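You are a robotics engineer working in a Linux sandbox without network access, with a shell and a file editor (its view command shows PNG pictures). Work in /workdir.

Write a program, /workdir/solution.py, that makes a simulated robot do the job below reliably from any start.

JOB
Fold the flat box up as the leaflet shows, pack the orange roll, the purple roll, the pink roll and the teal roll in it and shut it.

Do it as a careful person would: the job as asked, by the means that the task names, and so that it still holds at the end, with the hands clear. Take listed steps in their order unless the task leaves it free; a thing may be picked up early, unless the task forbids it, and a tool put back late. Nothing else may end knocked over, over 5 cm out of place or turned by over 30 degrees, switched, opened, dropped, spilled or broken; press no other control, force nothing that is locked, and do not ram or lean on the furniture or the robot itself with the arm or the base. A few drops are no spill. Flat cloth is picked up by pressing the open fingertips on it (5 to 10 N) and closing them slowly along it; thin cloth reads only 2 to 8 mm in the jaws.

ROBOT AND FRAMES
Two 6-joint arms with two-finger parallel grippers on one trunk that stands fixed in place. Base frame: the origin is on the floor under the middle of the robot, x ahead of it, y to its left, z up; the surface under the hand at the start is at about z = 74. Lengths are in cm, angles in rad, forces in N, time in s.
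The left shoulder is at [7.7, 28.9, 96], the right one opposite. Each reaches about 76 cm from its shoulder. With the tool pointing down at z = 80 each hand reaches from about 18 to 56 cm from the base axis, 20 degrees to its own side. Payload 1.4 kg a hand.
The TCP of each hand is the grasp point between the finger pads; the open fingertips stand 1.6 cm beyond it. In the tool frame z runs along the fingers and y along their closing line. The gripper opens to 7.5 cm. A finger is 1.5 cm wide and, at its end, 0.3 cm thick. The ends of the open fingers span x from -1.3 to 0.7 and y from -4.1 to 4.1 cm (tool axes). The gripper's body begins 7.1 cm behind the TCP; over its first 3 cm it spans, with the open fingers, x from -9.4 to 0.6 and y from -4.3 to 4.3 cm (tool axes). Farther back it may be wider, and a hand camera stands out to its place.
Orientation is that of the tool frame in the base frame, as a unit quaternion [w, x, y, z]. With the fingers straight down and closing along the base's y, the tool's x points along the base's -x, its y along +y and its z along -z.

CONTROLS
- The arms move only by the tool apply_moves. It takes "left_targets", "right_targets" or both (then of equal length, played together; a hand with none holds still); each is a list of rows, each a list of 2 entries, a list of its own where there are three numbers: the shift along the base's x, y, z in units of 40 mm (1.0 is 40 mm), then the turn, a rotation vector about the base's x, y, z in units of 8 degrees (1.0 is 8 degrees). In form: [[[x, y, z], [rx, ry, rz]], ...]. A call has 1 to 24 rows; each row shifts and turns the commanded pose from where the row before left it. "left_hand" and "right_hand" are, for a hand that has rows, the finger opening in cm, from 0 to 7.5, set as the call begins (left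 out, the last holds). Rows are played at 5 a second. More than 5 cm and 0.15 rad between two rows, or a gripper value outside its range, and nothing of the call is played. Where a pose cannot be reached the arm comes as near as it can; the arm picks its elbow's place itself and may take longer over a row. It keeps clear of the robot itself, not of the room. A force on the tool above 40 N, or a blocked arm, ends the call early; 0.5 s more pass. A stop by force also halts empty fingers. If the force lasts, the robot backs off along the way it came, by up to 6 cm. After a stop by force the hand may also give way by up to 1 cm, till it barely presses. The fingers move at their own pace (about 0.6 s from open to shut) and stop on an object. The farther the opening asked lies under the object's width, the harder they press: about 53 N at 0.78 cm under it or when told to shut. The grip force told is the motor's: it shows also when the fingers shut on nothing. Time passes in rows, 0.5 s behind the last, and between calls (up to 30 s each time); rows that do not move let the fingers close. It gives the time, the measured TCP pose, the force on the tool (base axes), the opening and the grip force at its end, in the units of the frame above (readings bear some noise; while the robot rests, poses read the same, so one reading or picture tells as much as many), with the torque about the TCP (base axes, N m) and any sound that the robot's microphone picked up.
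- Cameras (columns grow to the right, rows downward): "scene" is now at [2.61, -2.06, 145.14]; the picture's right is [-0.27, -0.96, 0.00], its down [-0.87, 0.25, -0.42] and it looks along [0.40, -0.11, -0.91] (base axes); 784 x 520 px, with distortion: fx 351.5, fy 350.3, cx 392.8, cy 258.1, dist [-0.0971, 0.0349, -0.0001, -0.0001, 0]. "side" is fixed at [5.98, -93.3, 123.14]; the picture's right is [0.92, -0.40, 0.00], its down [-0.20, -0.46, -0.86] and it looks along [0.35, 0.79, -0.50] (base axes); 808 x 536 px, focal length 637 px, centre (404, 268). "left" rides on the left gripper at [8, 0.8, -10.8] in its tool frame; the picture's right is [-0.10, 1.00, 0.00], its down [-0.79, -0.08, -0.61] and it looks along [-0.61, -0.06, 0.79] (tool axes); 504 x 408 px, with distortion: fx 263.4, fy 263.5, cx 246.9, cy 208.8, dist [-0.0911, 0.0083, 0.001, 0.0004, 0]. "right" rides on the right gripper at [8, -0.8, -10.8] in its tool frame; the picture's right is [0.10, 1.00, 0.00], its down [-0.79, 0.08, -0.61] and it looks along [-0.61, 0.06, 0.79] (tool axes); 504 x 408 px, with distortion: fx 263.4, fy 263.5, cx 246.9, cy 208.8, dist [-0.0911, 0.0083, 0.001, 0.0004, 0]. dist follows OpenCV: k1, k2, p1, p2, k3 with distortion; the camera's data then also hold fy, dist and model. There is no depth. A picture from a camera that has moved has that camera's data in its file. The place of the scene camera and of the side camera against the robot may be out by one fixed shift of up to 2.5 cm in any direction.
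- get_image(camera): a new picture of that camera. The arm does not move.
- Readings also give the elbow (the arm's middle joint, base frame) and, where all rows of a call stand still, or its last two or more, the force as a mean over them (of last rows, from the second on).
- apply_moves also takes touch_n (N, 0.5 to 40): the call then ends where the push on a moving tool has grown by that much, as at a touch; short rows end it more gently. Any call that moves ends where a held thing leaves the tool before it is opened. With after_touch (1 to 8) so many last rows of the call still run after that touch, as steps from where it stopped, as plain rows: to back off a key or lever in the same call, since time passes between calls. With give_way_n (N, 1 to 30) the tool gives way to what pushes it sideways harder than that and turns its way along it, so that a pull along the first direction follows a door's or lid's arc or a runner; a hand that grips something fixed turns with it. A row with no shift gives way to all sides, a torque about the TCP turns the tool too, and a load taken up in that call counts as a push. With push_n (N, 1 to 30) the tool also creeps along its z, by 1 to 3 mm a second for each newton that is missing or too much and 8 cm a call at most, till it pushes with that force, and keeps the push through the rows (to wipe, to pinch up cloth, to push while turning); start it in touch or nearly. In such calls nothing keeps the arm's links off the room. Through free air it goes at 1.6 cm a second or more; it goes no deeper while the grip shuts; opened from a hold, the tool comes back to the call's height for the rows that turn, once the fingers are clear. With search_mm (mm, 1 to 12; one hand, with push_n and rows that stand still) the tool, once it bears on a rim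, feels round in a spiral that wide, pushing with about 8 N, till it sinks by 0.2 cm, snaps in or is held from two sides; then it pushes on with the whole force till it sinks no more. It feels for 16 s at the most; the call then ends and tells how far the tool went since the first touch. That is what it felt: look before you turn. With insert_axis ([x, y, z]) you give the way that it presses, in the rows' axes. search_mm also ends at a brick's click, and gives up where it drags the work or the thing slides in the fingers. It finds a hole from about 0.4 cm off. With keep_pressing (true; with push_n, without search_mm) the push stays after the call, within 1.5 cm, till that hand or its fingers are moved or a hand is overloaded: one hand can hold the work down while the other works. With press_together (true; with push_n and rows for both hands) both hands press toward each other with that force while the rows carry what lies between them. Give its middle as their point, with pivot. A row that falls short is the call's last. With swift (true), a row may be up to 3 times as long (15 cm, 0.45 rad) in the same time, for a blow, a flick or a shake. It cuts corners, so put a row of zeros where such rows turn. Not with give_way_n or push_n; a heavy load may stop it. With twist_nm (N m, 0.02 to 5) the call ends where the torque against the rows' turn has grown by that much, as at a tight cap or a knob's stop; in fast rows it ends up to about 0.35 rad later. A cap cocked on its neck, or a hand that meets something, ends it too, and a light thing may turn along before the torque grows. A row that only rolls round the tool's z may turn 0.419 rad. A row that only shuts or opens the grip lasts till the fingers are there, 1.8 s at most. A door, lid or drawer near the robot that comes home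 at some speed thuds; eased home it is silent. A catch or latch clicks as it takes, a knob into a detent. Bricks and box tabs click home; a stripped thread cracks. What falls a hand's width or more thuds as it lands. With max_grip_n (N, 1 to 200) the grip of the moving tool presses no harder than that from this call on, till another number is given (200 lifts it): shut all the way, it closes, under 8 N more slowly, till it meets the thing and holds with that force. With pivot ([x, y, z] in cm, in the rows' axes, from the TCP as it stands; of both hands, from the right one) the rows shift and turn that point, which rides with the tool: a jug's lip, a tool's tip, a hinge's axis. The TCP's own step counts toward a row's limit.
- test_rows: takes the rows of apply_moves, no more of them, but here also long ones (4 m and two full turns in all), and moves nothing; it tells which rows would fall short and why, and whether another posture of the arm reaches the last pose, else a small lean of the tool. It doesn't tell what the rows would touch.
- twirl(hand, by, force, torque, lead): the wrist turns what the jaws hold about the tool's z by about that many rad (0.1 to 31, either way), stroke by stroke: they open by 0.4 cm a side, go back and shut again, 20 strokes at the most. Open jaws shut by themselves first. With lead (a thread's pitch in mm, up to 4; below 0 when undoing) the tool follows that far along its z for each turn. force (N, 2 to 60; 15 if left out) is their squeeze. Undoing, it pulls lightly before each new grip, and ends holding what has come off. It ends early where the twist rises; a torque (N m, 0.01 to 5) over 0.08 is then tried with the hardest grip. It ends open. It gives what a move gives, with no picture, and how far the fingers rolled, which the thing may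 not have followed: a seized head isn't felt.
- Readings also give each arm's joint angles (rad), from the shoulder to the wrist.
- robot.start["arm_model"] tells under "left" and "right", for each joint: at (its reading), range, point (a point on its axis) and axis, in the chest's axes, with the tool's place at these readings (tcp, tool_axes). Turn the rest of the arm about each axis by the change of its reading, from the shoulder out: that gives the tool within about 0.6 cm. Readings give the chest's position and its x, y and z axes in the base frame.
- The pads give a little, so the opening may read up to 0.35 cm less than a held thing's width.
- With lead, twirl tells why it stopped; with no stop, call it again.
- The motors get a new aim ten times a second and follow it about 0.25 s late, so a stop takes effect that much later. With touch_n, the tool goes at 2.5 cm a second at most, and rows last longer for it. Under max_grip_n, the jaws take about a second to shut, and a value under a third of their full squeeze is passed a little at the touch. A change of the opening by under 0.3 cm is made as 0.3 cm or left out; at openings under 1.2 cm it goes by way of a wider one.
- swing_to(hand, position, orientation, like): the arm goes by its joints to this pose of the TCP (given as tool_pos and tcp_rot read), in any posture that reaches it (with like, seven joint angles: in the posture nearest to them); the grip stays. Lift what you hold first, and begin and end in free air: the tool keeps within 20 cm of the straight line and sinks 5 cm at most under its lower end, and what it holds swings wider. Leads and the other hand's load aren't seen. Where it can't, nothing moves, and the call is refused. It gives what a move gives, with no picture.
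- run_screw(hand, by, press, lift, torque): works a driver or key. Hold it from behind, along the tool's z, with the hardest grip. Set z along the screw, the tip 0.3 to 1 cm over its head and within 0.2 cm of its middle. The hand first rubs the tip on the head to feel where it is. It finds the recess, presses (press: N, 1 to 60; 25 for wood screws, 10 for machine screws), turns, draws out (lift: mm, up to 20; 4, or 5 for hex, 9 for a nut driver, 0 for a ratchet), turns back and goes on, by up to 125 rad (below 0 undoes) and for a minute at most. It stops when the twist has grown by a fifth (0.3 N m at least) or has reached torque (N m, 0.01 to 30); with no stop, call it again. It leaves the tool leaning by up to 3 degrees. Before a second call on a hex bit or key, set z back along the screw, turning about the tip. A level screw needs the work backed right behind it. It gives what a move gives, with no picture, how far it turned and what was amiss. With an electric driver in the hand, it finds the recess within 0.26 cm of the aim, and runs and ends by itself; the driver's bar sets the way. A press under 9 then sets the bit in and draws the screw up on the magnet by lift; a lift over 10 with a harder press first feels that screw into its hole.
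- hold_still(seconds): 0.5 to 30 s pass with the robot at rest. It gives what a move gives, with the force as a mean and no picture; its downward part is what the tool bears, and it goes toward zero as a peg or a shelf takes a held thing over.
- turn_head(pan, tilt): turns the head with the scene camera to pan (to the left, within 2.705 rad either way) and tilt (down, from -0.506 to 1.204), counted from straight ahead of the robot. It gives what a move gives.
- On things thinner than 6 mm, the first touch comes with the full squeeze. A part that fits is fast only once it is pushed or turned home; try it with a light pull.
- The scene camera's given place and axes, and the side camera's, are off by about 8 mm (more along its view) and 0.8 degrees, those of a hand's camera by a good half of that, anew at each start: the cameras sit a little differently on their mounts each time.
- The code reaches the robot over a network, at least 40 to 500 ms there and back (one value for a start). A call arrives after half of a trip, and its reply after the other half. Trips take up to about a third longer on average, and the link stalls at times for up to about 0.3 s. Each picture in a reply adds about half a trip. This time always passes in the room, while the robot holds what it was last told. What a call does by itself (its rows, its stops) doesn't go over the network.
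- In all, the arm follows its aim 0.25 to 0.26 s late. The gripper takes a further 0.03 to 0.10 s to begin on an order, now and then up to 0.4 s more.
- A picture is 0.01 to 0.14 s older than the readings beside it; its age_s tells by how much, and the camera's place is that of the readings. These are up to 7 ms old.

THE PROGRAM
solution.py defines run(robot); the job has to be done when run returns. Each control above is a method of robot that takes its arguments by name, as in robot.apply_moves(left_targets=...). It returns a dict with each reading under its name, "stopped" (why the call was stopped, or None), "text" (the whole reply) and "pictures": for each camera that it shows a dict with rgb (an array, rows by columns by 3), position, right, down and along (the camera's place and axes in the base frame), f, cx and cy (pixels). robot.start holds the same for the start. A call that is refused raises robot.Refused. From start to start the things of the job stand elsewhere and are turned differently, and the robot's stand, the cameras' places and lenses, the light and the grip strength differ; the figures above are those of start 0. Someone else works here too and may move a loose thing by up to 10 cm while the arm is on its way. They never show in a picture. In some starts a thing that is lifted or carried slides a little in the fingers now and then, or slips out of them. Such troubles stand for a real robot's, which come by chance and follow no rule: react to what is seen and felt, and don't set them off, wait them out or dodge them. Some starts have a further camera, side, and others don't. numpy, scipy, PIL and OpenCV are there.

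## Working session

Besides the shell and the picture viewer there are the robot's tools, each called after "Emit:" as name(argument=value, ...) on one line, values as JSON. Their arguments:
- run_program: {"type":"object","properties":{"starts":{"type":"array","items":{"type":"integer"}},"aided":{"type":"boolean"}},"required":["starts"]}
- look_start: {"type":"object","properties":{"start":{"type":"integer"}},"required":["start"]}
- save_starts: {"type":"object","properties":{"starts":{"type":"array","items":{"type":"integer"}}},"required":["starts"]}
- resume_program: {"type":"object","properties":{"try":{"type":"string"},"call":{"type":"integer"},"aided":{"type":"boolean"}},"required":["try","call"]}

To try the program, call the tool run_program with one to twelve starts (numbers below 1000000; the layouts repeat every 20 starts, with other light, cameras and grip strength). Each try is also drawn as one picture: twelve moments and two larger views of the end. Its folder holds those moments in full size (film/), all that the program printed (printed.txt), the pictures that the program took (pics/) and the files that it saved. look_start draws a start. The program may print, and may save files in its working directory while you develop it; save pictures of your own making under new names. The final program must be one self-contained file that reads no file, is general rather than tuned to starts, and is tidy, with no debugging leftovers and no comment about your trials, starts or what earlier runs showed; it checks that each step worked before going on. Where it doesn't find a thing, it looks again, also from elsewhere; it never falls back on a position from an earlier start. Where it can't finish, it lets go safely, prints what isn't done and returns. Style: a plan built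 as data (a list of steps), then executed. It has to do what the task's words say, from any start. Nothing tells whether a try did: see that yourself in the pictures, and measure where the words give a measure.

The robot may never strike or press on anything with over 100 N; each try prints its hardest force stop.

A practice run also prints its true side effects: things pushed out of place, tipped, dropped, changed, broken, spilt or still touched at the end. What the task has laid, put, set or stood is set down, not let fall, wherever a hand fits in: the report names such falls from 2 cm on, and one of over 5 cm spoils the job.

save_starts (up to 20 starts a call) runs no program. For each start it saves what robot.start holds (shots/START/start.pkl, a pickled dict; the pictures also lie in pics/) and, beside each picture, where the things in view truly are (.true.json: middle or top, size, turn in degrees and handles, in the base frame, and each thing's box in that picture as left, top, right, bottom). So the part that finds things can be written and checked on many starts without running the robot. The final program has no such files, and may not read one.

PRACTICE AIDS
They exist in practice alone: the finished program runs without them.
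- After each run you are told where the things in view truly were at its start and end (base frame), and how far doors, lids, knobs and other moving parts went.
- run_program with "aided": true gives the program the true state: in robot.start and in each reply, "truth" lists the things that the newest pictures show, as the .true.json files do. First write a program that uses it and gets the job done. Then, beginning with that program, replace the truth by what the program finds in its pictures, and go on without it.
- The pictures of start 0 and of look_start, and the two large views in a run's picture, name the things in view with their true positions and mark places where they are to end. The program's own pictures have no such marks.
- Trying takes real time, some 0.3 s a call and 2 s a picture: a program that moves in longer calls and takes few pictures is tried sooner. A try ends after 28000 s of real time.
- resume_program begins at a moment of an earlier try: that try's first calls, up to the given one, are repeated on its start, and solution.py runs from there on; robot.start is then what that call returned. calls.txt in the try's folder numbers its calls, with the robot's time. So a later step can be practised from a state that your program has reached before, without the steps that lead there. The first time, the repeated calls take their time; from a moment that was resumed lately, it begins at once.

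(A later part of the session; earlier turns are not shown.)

```bash
cd /workdir; ls; wc -l src/*.py
```

```text
__pycache__
c.sh
cam.py
cc.sh
common.py
devbot.py
dg.sh
dv.py
dw.py
e17.py
e18.py
e19.py
e20.py
e21.py
e22.py
e23.py
e24.py
e25.py
e26.py
e27.py
e28.py
e29.py
e30.py
e31.py
e32.py
e33.py
e33t.py
e34.py
e35.py
e36.py
e37.py
e38.py
e39.py
e40.py
e41.py
e42.py
e43.py
e44.py
e45.py
e46.py
e47.py
e48.py
e49.py
ed.py
f.sh
flatfit.py
l.sh
lk.py
mk.sh
mock.py
mont.py
old
p.sh
p1.py
p2.py
p3.py
p4.py
pics
rl.py
runs
shots
show.sh
solution.py
src
start0
t11.py
t12.py
t13.py
t14.py
t15.py
t16.py
t17.py
t18.py
t19.py
t20.py
t21.py
t22.py
t23.py
t24.py
t25.py
t26.py
t27.py
t28.py
t29.py
t30.py
t31.py
t32.py
t33.py
t34.py
t35.py
t36.py
t37.py
t38.py
t39.py
tk.py
tv.py
v
   287 src/a_geom.py
   241 src/b_vision.py
    78 src/b_where.py
   385 src/c_robot.py
    43 src/d_fold.py
   329 src/e_roll.py
   135 src/f_twist.py
   257 src/g_front.py
   104 src/g_pack.py
   233 src/h_lid.py
   136 src/i_slide.py
   281 src/j_plan.py
  2509 total
```

```bash
cd /workdir; cat src/h_lid.py
```

```text
# ---------------------------------------------------------------- the back wall and the lid
# The lid has no catch. The flap is creased only so far that it still springs against the inner wall, which holds the lid.

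LID_CREASE, FLAP_CREASE = -12.58, -28.85
AJAR, TUCKING, CAGE = 60, 70, 4.5
STYLES = [(lean, flip) for lean in range(-40, 41, 10) for flip in (1, -1)]
RAISED, SHUT = {"back wall": 22, "lid": 1, "flap": 50}, {"back wall": 87, "lid": 94, "flap": 85}
FLAP_OVER, FLAP_REST = vec(100), vec(58)


def flap_grip(cut):
    """The roll with which the flap's edge is taken, and how deep."""
    roll = np.clip(cut.rests[0] - 40, -25, 0)
    return roll, pinch_depth(cut, roll)


def lid_lifting(cut, depth, most, back=0):
    """The poses of a hand that holds the flap, as the back wall rises to the angle most."""
    box, pose = cut.robot.box, cut.pinch(FLAP_REST, FLAP_REST[0] - 90, depth, back)[0]
    return [carried(pose, box, box.folded({"back wall": wall, "lid": min(wall / 2, 12)}), "lid") for wall in np.arange(0, most + 1, 7.)]


def plan_back(robot):
    cuts = [cut for cut in sections(robot, ["flap"]) if cut.arm.name == "right"]
    roll, depth = flap_grip(cuts[0])

    def rate(cut):
        poses = [cut.pinch(cut.rests, roll, depth, back)[0] for back in (6, 0)] + [cut.pinch(FLAP_OVER, FLAP_OVER[0] - 90, depth)[0]]
        rooms = [cut.room(poses + lid_lifting(cut, depth, 63, back), 3, also=family("back wall")) for back in (0, 4)]
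        cut.most = 7 * (np.argmax(np.r_[np.min(rooms, 0), -1] < 0) - 4)
        return cut.most - abs(cut.lean) / 4 - abs(cut.along)

    _, cut = best_of(cuts, rate)
    for most in range(cut.most, 42, -7):
        poses = lid_lifting(cut, depth, most)[::-2] + lid_lifting(cut, depth, most - 28, 4)[-1:]
        hold = base_hold(robot, cut.arm, poses, 8, (1, 4))
        if hold is not None:
            return (most - 35) / 20, (cut, most, hold)
    return 0, None


def raise_back(robot):
    """Pinch the flap's raised edge, crease the flap, and stand the lid and the back wall up by it."""
    cut, most, hold = planned(robot, plan_back)
    arm, (roll, depth) = cut.arm, flap_grip(cut)
    note("back", arm.name, cut.along, cut.lean, cut.flip, most, round(depth, 1))
    brace(robot, robot.other(arm), hold, 8)
    take_edge(robot, cut, roll, depth, vec(90 + roll), 3)
    over = steer(robot, cut, vec(90 + roll), FLAP_OVER, depth, 3, wait=2)
    steer(robot, cut, over, FLAP_REST, depth, 0)
    path, away = lid_lifting(cut, depth, most), lid_lifting(cut, depth, most, 4)
    for i in range(0, len(path), 4):
        robot.move(arm, *path[i:i + 4], swing=4, wait=1)
    wall = springs_back_to(most) - 5
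    back = int(wall / 7)
    robot.move(arm, *path[:back - 1:-1], swing=4, wait=1)
    robot.move(arm, grip=3, wait=3)
    robot.move(arm, away[back], step=1.2)
    robot.box = robot.box.folded({"flap": 50, "back wall": wall - 3, "lid": 1})
    let_go(robot)
    return arm


def on_lid(box, wall, lid, along, roll, lean, flip, gap=0):
    """The open hand behind the lid with its front fingertip along from the lid's crease, and the load that closes the lid."""
    box = box.folded({"back wall": wall, "lid": lid})
    gap += max(0, (WIDTH["lid"] - along) * np.tan(np.radians(110 - wall - lid - roll)))
    tip = box.on("lid", (0, LID_CREASE - along, -HALF - gap))
    pose = placed(tip, tool(box.R[:, 1], roll, lean, flip), (.55 * np.sign(lean * flip), flip * (WIDE / 2 + HALF), TIP))
    return pose, wrench(box.turns[NAMES.index("lid")][:, 2] * 18 / along * (wall > 85), tip - pose[0])


def astride_back(lid):
    """The wall's and the lid's angles, the front fingertip's place and the roll, with the rear fingertip on the back wall."""
    alongs = np.arange(4, 9, .02)
    spans = vec(.2, 1.4) + alongs[:, None] * heading(90 - lid) + HALF * heading(180 - lid)
    i = np.abs(np.linalg.norm(spans, axis=1) - WIDE - HALF).argmin()
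    return 90, lid, alongs[i], np.degrees(np.arctan2(spans[i, 1], spans[i, 0]))


def on_corner(box, lid, flap, depth, lean, flip, gap=0, opening=CAGE):
    """The hand round the lid's front corner: one fingertip on the lid, the other against the flap, depth lower down."""
    tilt = np.degrees(np.arcsin(depth / opening))
    down = (depth - HALF + HALF * cos(flap)) / sin(flap)
    past = max(down - WIDTH["flap"], 0)
    out = (down - past) * cos(flap) + HALF * sin(flap) - past * sin(flap) * sin(tilt) / cos(tilt)
    tip = box.folded({"lid": lid + 90 - box.angles["back wall"]}).on("lid", (0, FLAP_CREASE - out - gap, depth - HALF))
    return placed(tip, tool(-box.R[:, 1], tilt + lid - 90, lean, flip), (.55 * np.sign(lean * flip), -flip * opening / 2, TIP))


def sweep(box, style):
    """The poses and loads of the hand that stands the back wall up and brings the lid down, from clear of the lid on."""
    wall, lid, forward = box.angles["back wall"], box.angles["lid"], box.R[:, 1]
    if lid > 40:        # a lid that has been down gives way too easily, so the rear finger has to push the wall
        (p, R), _ = on_lid(box, *astride_back(45), *style)
        path = [((p - back * forward, R), wrench(max(5 - 2 * back, 0) * forward)) for back in (7, 4, 2, 1, 0)]
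    else:
        first = min(lid, 10)
        stages = [(a, first, np.interp(a + first, (15, 45), (15.2, 14)), 35) for a in np.linspace(min(wall, 60) - 5, 88, 7)]
        stages += [(90, a, np.interp(a, (12, 50), (14, 5.5)), 33) for a in np.linspace(first + 6, 52, 8)]
        stages = [stage for stage in stages if stage[0] + stage[1] > wall + lid - 20]
        (p, R), _ = on_lid(box, *stages[0], *style, .5)
        p = p + UP * max(0, TABLE + 1 - (p + R @ vec(0, -style[1] * WIDE / 2, TIP))[2])
        path = [((p, R), np.zeros(6))] + [on_lid(box, *stage, *style) for stage in stages[1:]]
    p, R = path[0][0]
    return [((p - 5 * R[:, 2], R), np.zeros(6))] + path + [on_lid(box, *astride_back(AJAR), *style)]


def tucking_poses(box, style):
    ready = on_corner(box, AJAR + 2, box.angles["flap"], 2.5, *style, .6)
    stages = (TUCKING, 55, 1.6), (TUCKING, 110, 2.4), (85, 120, 1.2), (90, 90, -.1)
    return [lifted(ready, 2.5)] + [on_corner(box, *stage, *style) for stage in stages]


def plan_tuck(robot, backer):
    """The style of the left hand that tucks the flap in, while the right arm is at the joints backer."""
    arm, shut = robot.arms["left"], robot.box.folded({"back wall": 90, "lid": 90})

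    def rate(style):
        poses = tucking_poses(robot.box.folded({"back wall": 90}), style)
        room = min(merit(robot, arm, poses, CAGE, box=shut, other=False), merit(robot, arm, poses[:4], CAGE, box=shut, other=backer[None]))
        return min(room, 1) * (1.8 - abs(style[0]) / 50)

    return best_of(STYLES, rate)


def plan_lid(robot):
    arm, helper, box = robot.arms["right"], robot.arms["left"], robot.box

    def poses(style):
        return [pose for pose, _ in sweep(box, style)]

    def rate(style):
        return min(1, merit(robot, arm, poses(style), box=box.folded(RAISED), other=False)) * (1.8 - abs(style[0]) / 50)

    rating, style = best_of(STYLES, rate)
    q, later = joints_of(arm, poses(style)[::-3]), [box.folded({"back wall": 90, "lid": a}) for a in (45, AJAR, AJAR + 8)]
    rating = rating if rating <= 0 else min(rating, plan_tuck(robot, q[0])[0])
    hold = brace_pose(robot, helper, [(x, 8.3, WALL_TOP) for x in (0, -4, 4)], q, 10, later) if rating > 0 else None
    return rating * (hold is not None), (style, hold)


def lower_lid(robot):
    """With the left hand holding the box, the right one stands the back wall up and brings the lid most of the way down."""
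    arm, helper = robot.arms["right"], robot.arms["left"]
    style, hold = planned(robot, plan_lid)
    note("shut", style)
    brace(robot, helper, hold, 10, -.2 * robot.box.R[:, 1])
    wall, lid = (robot.box.angles[name] for name in ("back wall", "lid"))
    if wall + lid < 60:
        robot.travel(arm, placed(robot.box.at((0, -26, 19)), tool(robot.box.R[:, 1], 25, *style)), WIDE)
        robot.look(arm.name, {"back wall": (wall - 20, wall + 15), "lid": (lid - 12, lid + 12)})
    path = sweep(robot.box, style)
    robot.travel(arm, path[0][0], WIDE)
    for pose, load in path[1:]:
        robot.move(arm, pose, load=load, step=.8, wait=1)
    forward = robot.box.R[:, 1]
    robot.move(arm, load=load + wrench(4 * forward), wait=4)
    gap = (arm.now[0] - pose[0] + TIP * (arm.now[1] - pose[1])[:, 2]) @ forward
    robot.move(arm, (pose[0] + np.clip(gap, .5, 2.2) * forward, pose[1]), load=load + wrench(forward), wait=3)
    robot.box = robot.box.folded({"back wall": 90, "lid": AJAR + 2})
    robot.bracing = None
    robot.move(helper, wait=3)
    p, R = helper.pose(helper.goal)
    robot.move(helper, (p + robot.box.R @ vec(0, 1, 1.5), R), (p + robot.box.R @ vec(0, 4, 3), R), step=1)


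def tuck_flap(robot, style):
    """The left hand pushes the flap under the lid and lowers it in behind the inner wall, while the right one backs the box."""
    backer, arm = robot.arms["right"], robot.arms["left"]
    flap, forward = min(robot.box.angles["flap"], 55), robot.box.R[:, 1]
    robot.move(arm, lifted(on_corner(robot.box, max(robot.box.angles["lid"], AJAR - 3), flap, 2.3, *style, .6), .5), step=.8, wait=1)
    robot.settle(arm, .35, 2)
    backing = backer.pose(backer.goal)[1] @ vec(0, 0, TIP) - forward * WIDE / 2
    front, rear = (vec(0, side * style[1] * CAGE / 2, TIP) for side in (-1, 1))

    def go(lid, flap, depth, gap, push, press):
        """How far short of its aim the front fingertip stays, and how far above its aim the rear one."""
        trace(round(lid), round(flap), depth, round(push, 1), round(press, 1))
        goal = on_corner(robot.box, lid, flap, depth, *style, gap)
        inward, down = robot.box.folded({"lid": lid}).turns[NAMES.index("lid")].T[1:]
        loads = {"left": wrench(push * inward, goal[1] @ front) + wrench(press * down, goal[1] @ rear),
                 "right": wrench(.7 * push * forward, backing)}
        robot.play({"left": np.linspace(arm.goal, arm.joints(*goal), 5)[1:], "right": [backer.goal]}, loads=loads, wait=1)
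        shift, swing = arm.now[0] - goal[0], arm.now[1] - goal[1]
        return -(shift + swing @ front) @ inward, (shift + swing @ rear)[2]

    push, press, stages = 1.5, 0, [(flap + 15, 2, 0), (85, 2.3, -.2)]
    go(TUCKING, flap, 1.6, .6, 0, 0)
    for beyond in (.55, 1, 1.5, 2):
        for angle, depth, gap in stages + [(100, 2.4, -beyond)]:
            for _ in range(5):
                short, high = go(TUCKING, angle, depth, gap, push, press)
                push = np.clip(push + np.clip(3 * short, -1.5, 1.5), 0, 11)
                press = np.clip(press + np.clip(1.5 * high, -1, 1), -4, 3)
                if short < .25:
                    break
        for lid, depth, more in ((77, 2.4, 1), (81, 2.3, 2), (85, 1.2, 4)):
            high = go(lid, 100, depth, -beyond, push, press + more)[1]
        if high < .5:
            for force in (6, 9, 1):
                go(88, 90, -.1, 0, 0, force)
            break
        stages = []     # the flap's edge stands on the wall top, so it has to be pushed further under
        go(77, 100, 2.4, -beyond, push, press)
    else:
        go(TUCKING, flap, 2, .6, 0, 0)
    robot.rise(arm, 7)
    robot.box = robot.box.folded({"lid": 88, "flap": 86} if high < .5 else {"lid": TUCKING, "flap": flap})
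    return high < .5


def shut_lid(robot):
    arm = robot.arms["left"]
    lower_lid(robot)
    rating, style = plan_tuck(robot, robot.arms["right"].goal)
    if rating <= 0:
        raise Failed("no way to tuck the flap in")
    tucked = False
    for tries in itertools.count():
        robot.travel(arm, tucking_poses(robot.box, style)[0], CAGE)
        robot.look(arm.name, {"lid": (AJAR - 15, 92), "flap": (40, 90)}, 1)
        check(robot, f"tuck {style}")
        if tucked and robot.box.angles["back wall"] + robot.box.angles["lid"] > 165:
            break
        if tries == 3:
            raise Failed("the flap does not go in")
        tucked = tuck_flap(robot, style)
    robot.move(robot.arms["right"], wait=2)
    robot.rise(robot.arms["right"], 8)
    robot.box = robot.box.folded(SHUT)
```

```bash
cd /workdir; cat src/j_plan.py; cat e42.py; cat dg.sh show.sh
```

```text
# ---------------------------------------------------------------- the steps

HEAD_POSES = (-.15, 1.08), (-.45, 1.0), (.15, 1.0), (-.15, .85)
# Views of the blank for each hand: a place in box axes, and the hand's heading, roll and lean.
VIEWS = {"right": (((2, 0, 16), 0, 0, 0), ((0, -4, 8), 90, 15, 0), ((-2, -8, 8), -60, -20, 0), ((0, -18, 9), 0, 15, -20)),
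         "left": (((0, 6, 14), -50, 0, -15), ((0, 8, 9), 0, -20, 0), ((0, 8, 9), -110, 15, -20))}
EARS = "far front ear", "near front ear", "far back ear", "near back ear"
FRONT_SHAPES = LOCKED, *(front_shape(*angles) for angles in ((52, 57, 40), (52, 35, 4), (28, 40, 5), (3, 25, 8)))
LID_SHAPES = RAISED, SHUT, *({**RAISED, "back wall": wall, "lid": lid} for wall, lid in ((50, 28), (54, 58), (85, 82)))
# Grips that lift an edge: the squeeze, and how far behind the crease the thumb stands at most. A flat edge meets only
# the fingertip's rim and needs a hard squeeze, under which the thumb soon slips; a raised one sticks to the pad.
FLAT_GRIPS = (25, 4), (20, .9), (20, 4), (25, .9), (13, 4)
CHAIN_GRIPS = (13, 4), (18, 4), (25, 4)         # the thumb must not get onto the narrow wall top
RAISED_GRIPS = (8, 4), (10, 4), (6, 4), (18, 4)
UNTOUCHED = (38.5, -17, -7)     # where the search for a good place begins


def clear_hands(robot):
    """Put back a roll that is held, let go of the box and park both hands."""
    arm, grasp = robot.carrying or (None, None)
    if arm and holds_roll(arm):
        robot.travel(arm, lifted(grasp, OVER_WALLS))
        set_down(robot, arm, grasp)
    robot.carrying = None
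    for arm in sorted(robot.arms.values(), key=lambda arm: arm is robot.bracing):
        if arm is robot.bracing:
            let_go(robot)
        elif robot.box and robot.clearance(arm, arm.goal, arm.opening, other=False) < 1.5:
            robot.move(arm, grip=WIDE if arm.opening > 4 else 3.5, squeeze=200, wait=4)
            p, R = arm.pose(arm.goal)
            if arm.margin(arm.joints(p - 4 * R[:, 2], R), 0) > 0:
                robot.move(arm, (p - 4 * R[:, 2], R), step=1)
            robot.rise(arm)
    for name in ("right", "left"):
        robot.park(robot.arms[name])


def see_box(robot, view):
    """Find the box in a scene picture, wherever it has got to and whatever has sprung back; the view, placed against it."""
    known = robot.box
    changes = known and (LID_SHAPES if known.angles["back wall"] > 10 else FRONT_SHAPES if front_bend(known) > 30 else None)
    shapes = [known.folded(change) for change in changes] if changes else [known]
    guesses = [box for box in [find_box(view, shape) for shape in shapes] + shapes if box]
    if not guesses:
        raise Failed("the box cannot be seen")
    return robot.look("scene", slid=1.5, guesses=guesses, view=view)


def find_things(robot):
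    """With the hands clear, find the box, the leaflet and the rolls; the head turns further if one is not seen."""
    clear_hands(robot)
    robot.rolls = {colour: place for colour, place in robot.rolls.items() if colour in robot.packed}
    for pan, tilt in HEAD_POSES:
        robot.take(robot.api.turn_head(pan=pan, tilt=tilt))
        try:
            view = see_box(robot, robot.view("scene"))
        except Failed as trouble:
            missing = str(trouble)
            continue
        see_packed(robot, view)
        robot.leaflet = robot.leaflet or find_leaflet(view)
        missing = [f"the {colour} roll" for colour in SPOTS if colour not in robot.rolls] + ["the leaflet"] * (not robot.leaflet)
        if not missing:
            return
        missing = " and ".join(missing) + " cannot be seen"
    raise Failed(missing)


def survey(robot):
    robot.leaflet = None
    find_things(robot)
    robot.tray, robot.brink = list(robot.rolls.values()), min(SURE_TABLE, robot.box.place[0] - 7)


def calibrate(robot, name):
    """Look at the blank in several postures, which tells how far the arm's readings are off."""
    arm = robot.arms[name]

    def serves(pose):
        return merit(robot, arm, [pose]) > 1 and len(card_edges(arm.lens(pose), robot.box)[0]) > 110

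    robot.park(robot.other(arm))
    for spot, angle, roll, lean in VIEWS[name]:
        poses = (placed(robot.box.at(spot + vec(x, y, 0)), tool(turn(UP, angle + swung) @ Y, roll, lean + more))
                 for x in (0, -4, 4) for y in (0, 5, 10) for swung in (0, -25, 25) for more in (0, -15, -30, -45, 15))
        for pose in itertools.islice(filter(serves, poses), 1):
            robot.travel(arm, pose, WIDE)
            robot.look(name, slid=0)
    note("cal", name, np.degrees(arm.offset).round(1))


def panel_needs(robot, name):
    stages = (0, plan_thumb), (18, plan_curl), (75, plan_thumb)
    return [({name: angle}, planner, [name]) for angle, planner in stages if angle > robot.box.angles[name] - 30]


def lift_off(robot, chain):
    """Fold a chain of panels until its edge stays high enough to be pinched; where one grip slips, the next is tried."""
    flat, raised = itertools.cycle(CHAIN_GRIPS if len(chain) > 1 else FLAT_GRIPS), itertools.cycle(RAISED_GRIPS)
    for _ in range(12):
        rest = sum(robot.box.angles[name] for name in chain)
        if rest >= PINCHED:
            return
        fold(robot, chain, *next(flat if rest < 2 else raised))
    raise Failed(f"the {chain[-1]} does not come off the table")


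def vantage(robot, arm, name, shapes):
    """How sharply, and from which pose, a hand camera tells a crease's angle best, by edges that stand against the table."""
    box, parent = robot.box, PANELS[name][0]
    creases = [name] + [other for other in NAMES[1:] if other != name and box.angles[other]]
    known = np.diag(np.r_[1, 1, 1, .05, .05, .05, 20, np.full(len(creases) - 1, 4)] ** -2)
    middle = (2 * box.on(parent, OUTLINES[parent].mean(0)) + box.crease(name)[0]) / 3

    def sharpness(pose, shape):
        lens = arm.lens(pose)
        points, normals, owners = card_edges(lens, shape)
        if len(points) < 40:
            return 0
        bare = shape.cast(lens.eye, lens.rays(lens.project(points) + 7 * normals))[0] == 0
        J = edge_rates(lens, shape, points[bare], normals[bare], owners[bare], creases)
        return np.linalg.inv(J.T @ J / 9 + known)[6, 6] ** -.5

    def rate(pose):
        return merit(robot, arm, [pose], touching=()) > 1.5 and min(sharpness(pose, shape) for shape in shapes)

    axes = [tool(turn(UP, angle) @ X, 0, lean) for angle in range(0, 360, 30) for lean in (-20, 0, 20, 40)]
    return best_of([placed(middle - far * R @ arm.camera[1][:, 2], R, arm.camera[0]) for R in axes for far in (23, 29)], rate)


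def face(robot, arm, name, shapes):
    """Take a hand camera to where it tells these shapes of the box apart."""
    rating, pose = vantage(robot, arm, name, shapes)
    note(f"vantage {rating:.1f}")
    if not rating:
        raise Failed(f"no view of the {name}")
    robot.travel(arm, pose, WIDE)


def stand_up(robot, name, wished):
    """Fold a panel until it stays upright by itself; with each push a little less will do."""
    make_room(robot, panel_needs(robot, name), wished)
    for enough in (84, 83, 80, 78, 77, 76):
        lift_off(robot, [name])
        arm = curl(robot, [name]) if robot.box.angles[name] < 48 else flatten(robot, [name], 160)
        face(robot, arm, name, [robot.box.folded({name: robot.box.angles[name] + off}) for off in (-10, 8)])
        robot.look(arm.name, {name: (10, 106), **{ear: (-24, 4) for ear in family(name)[1:]}}, 1.5)
        check(robot, "measured")
        if robot.box.angles[name] >= enough:
            return
    raise Failed(f"the {name} does not stay up")


def turn_ear(robot, name, least):
    make_room(robot, [({}, plan_ear, ear) for ear in EARS if robot.box.angles[ear] < 40], UNTOUCHED, .7)
    for _ in range(2):
        fold_ear(robot, name)
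        if robot.box.angles[name] >= least:
            return
    raise Failed(f"the {name} does not stay in")


def ready_to_roll(box):
    return box.angles["front wall"] > 13 and front_bend(box) > 38


def lift_front(robot):
    """Crease the front wall and the wall top so far that the inner wall can be rolled in. Returns the hand's place for that."""
    for _ in range(4):
        if front_bend(robot.box) > 30:
            make_room(robot, [({}, plan_roll)], (37, -14, -15), .5)
            cut = face_front(robot)
            if ready_to_roll(robot.box):
                return cut
        let_go(robot)
        if front_bend(robot.box) < PINCHED and robot.box.angles["front wall"] < 12:
            make_room(robot, [({}, plan_thumb, FRONT[1:])], (38.5, -15, -10))
            lift_off(robot, FRONT[1:])
        make_room(robot, [({}, plan_raise), (front_shape(25, 45, 0), plan_roll)], (37, -14, -15), .7)
        raise_front(robot)
    raise Failed("the front wall does not stay up")


def lock_front(robot):
    """Roll the inner wall in and press it home. Its tabs click as they go in, and without them the front wall springs back."""
    if robot.box.angles["front wall"] < 80:
        cut = lift_front(robot)
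        robot.clicks = 0
        roll_front(robot, cut)
        find_things(robot)
        check(robot, "rolled")
    for _ in range(3):
        if robot.box.angles["front wall"] > 80:
            press_home(robot)
            find_things(robot)
            check(robot, "pressed")
        if robot.clicks >= 2:
            break
    if robot.box.angles["front wall"] < 80:
        raise Failed("the tabs do not go into their slots")


def last_needs(robot, angles):
    return [(angles, plan_lid)] + [(angles, plan_carry, colour) for colour in SPOTS if colour not in robot.packed]


def lift_back(robot):
    if robot.box.angles["back wall"] < 10:
        flap = [({}, plan_thumb, ["flap"])] if robot.box.angles["flap"] < PINCHED else []
        make_room(robot, flap + [({"flap": max(17, robot.box.angles["flap"])}, plan_back)] + last_needs(robot, RAISED), (37, -12, 0))
        lift_off(robot, ["flap"])
        arm = raise_back(robot)
        check(robot, "back")
        robot.look(arm.name, {"back wall": (0, 45), "flap": (20, 80)})
    if robot.box.angles["back wall"] < 10:
        raise Failed("the back wall does not stay up")


def pack(robot, *colours):
    for colour in colours:
        for _ in range(3):
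            if colour not in robot.packed and colour in robot.rolls:
                carry(robot, colour)
        if np.abs(robot.box.local(robot.rolls.get(colour, (0, 99)))).max() > 5.6:
            raise Failed(f"the {colour} roll is not seen in the box")
        robot.packed.add(colour)


def is_shut(box):
    return box.angles["back wall"] + box.angles["lid"] > 176


def close(robot):
    """Shut the lid, and see with the hands clear that it stays shut."""
    if not is_shut(robot.box):
        make_room(robot, [({}, plan_lid)], (35, -12, 0), .6)
        shut_lid(robot)
        find_things(robot)
        check(robot, "shut")
    if not is_shut(robot.box):
        raise Failed("the lid springs open")


PLAN = [
    ("find the blank, the rolls and the leaflet", survey),
    ("measure the right arm", calibrate, "right"),
    ("measure the left arm", calibrate, "left"),
    ("measure again where the things are", survey),
    ("fold the far side up", stand_up, "far side", UNTOUCHED),
    ("fold the near side up", stand_up, "near side", UNTOUCHED),
    ("fold the far back ear in", turn_ear, "far back ear", 78),
    ("fold the far front ear in", turn_ear, "far front ear", 62),
    ("fold the near front ear in", turn_ear, "near front ear", 62),
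    ("fold the near back ear in", turn_ear, "near back ear", 78),
    ("fold the front wall up", lift_front),
    ("roll the inner wall in and lock its tabs", lock_front),
    ("fold the far wing in", stand_up, "far wing", (39, -12, 0)),
    ("fold the near wing in", stand_up, "near wing", (39, -12, 0)),
    ("fold the flap in and the back wall up", lift_back),
    *((f"pack the {colour} roll", pack, colour) for colour in ("orange", "purple", "pink", "teal")),
    ("see that all rolls lie at their places", pack, *SPOTS),
    ("shut the lid", close),
]


def attempt(robot, text, action, *arguments):
    """Do a step; after a mishap, clear the hands, look round and try again. Tells whether it worked."""
    robot.wary = 0
    for again in range(7):
        try:
            if again and action is not survey:
                find_things(robot)
            action(robot, *arguments)
            return True
        except (Failed, robot.api.Refused) as trouble:
            print(f"Trying to {text}: {trouble}")
            note("FAILED", trouble)
            check(robot, "failed")
    return False
RESUME=""
#!/bin/bash
# digest: dg.sh RUN_startN from_step to_step
sed -n "/^== $2 /,/^== $3 /p" /workdir/runs/$1/notes.txt | grep -v -E "^(thumb|KEY|TEXT)" | sed -E 's/^(FOLD [^|]*)\|.*/\1/; s/^FOLD ([a-z]+) [0-9>]+ est ([0-9]+) rest ([-0-9 ]+) (S[0-9]+) /F\2,\3,\4/; s/^curl .*(right|left)/curl/; s/^room \[[^]]*\]/room/; s/^slide.*/slide/; s/stopped in row//; s/; the comm.*//; s/ +/ /g; s/^(== [0-9]+) .* call/\1 call/; s/the box is not seen.*/UNSEEN/' | cut -c1-${W:-130} | tr '\n' ';' | sed 's/==/\n==/g'; echo
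#!/bin/bash
awk -v a=$2 -v b=$3 '$1!="#"{p=($1>=a && $1<=b)} p{print}' /workdir/runs/$1*/log.txt | sed -E 's/ T[-0-9,]+//g; s/stopped in row/row/; s/; the commanded.*//' | cut -c1-${W:-150}
```

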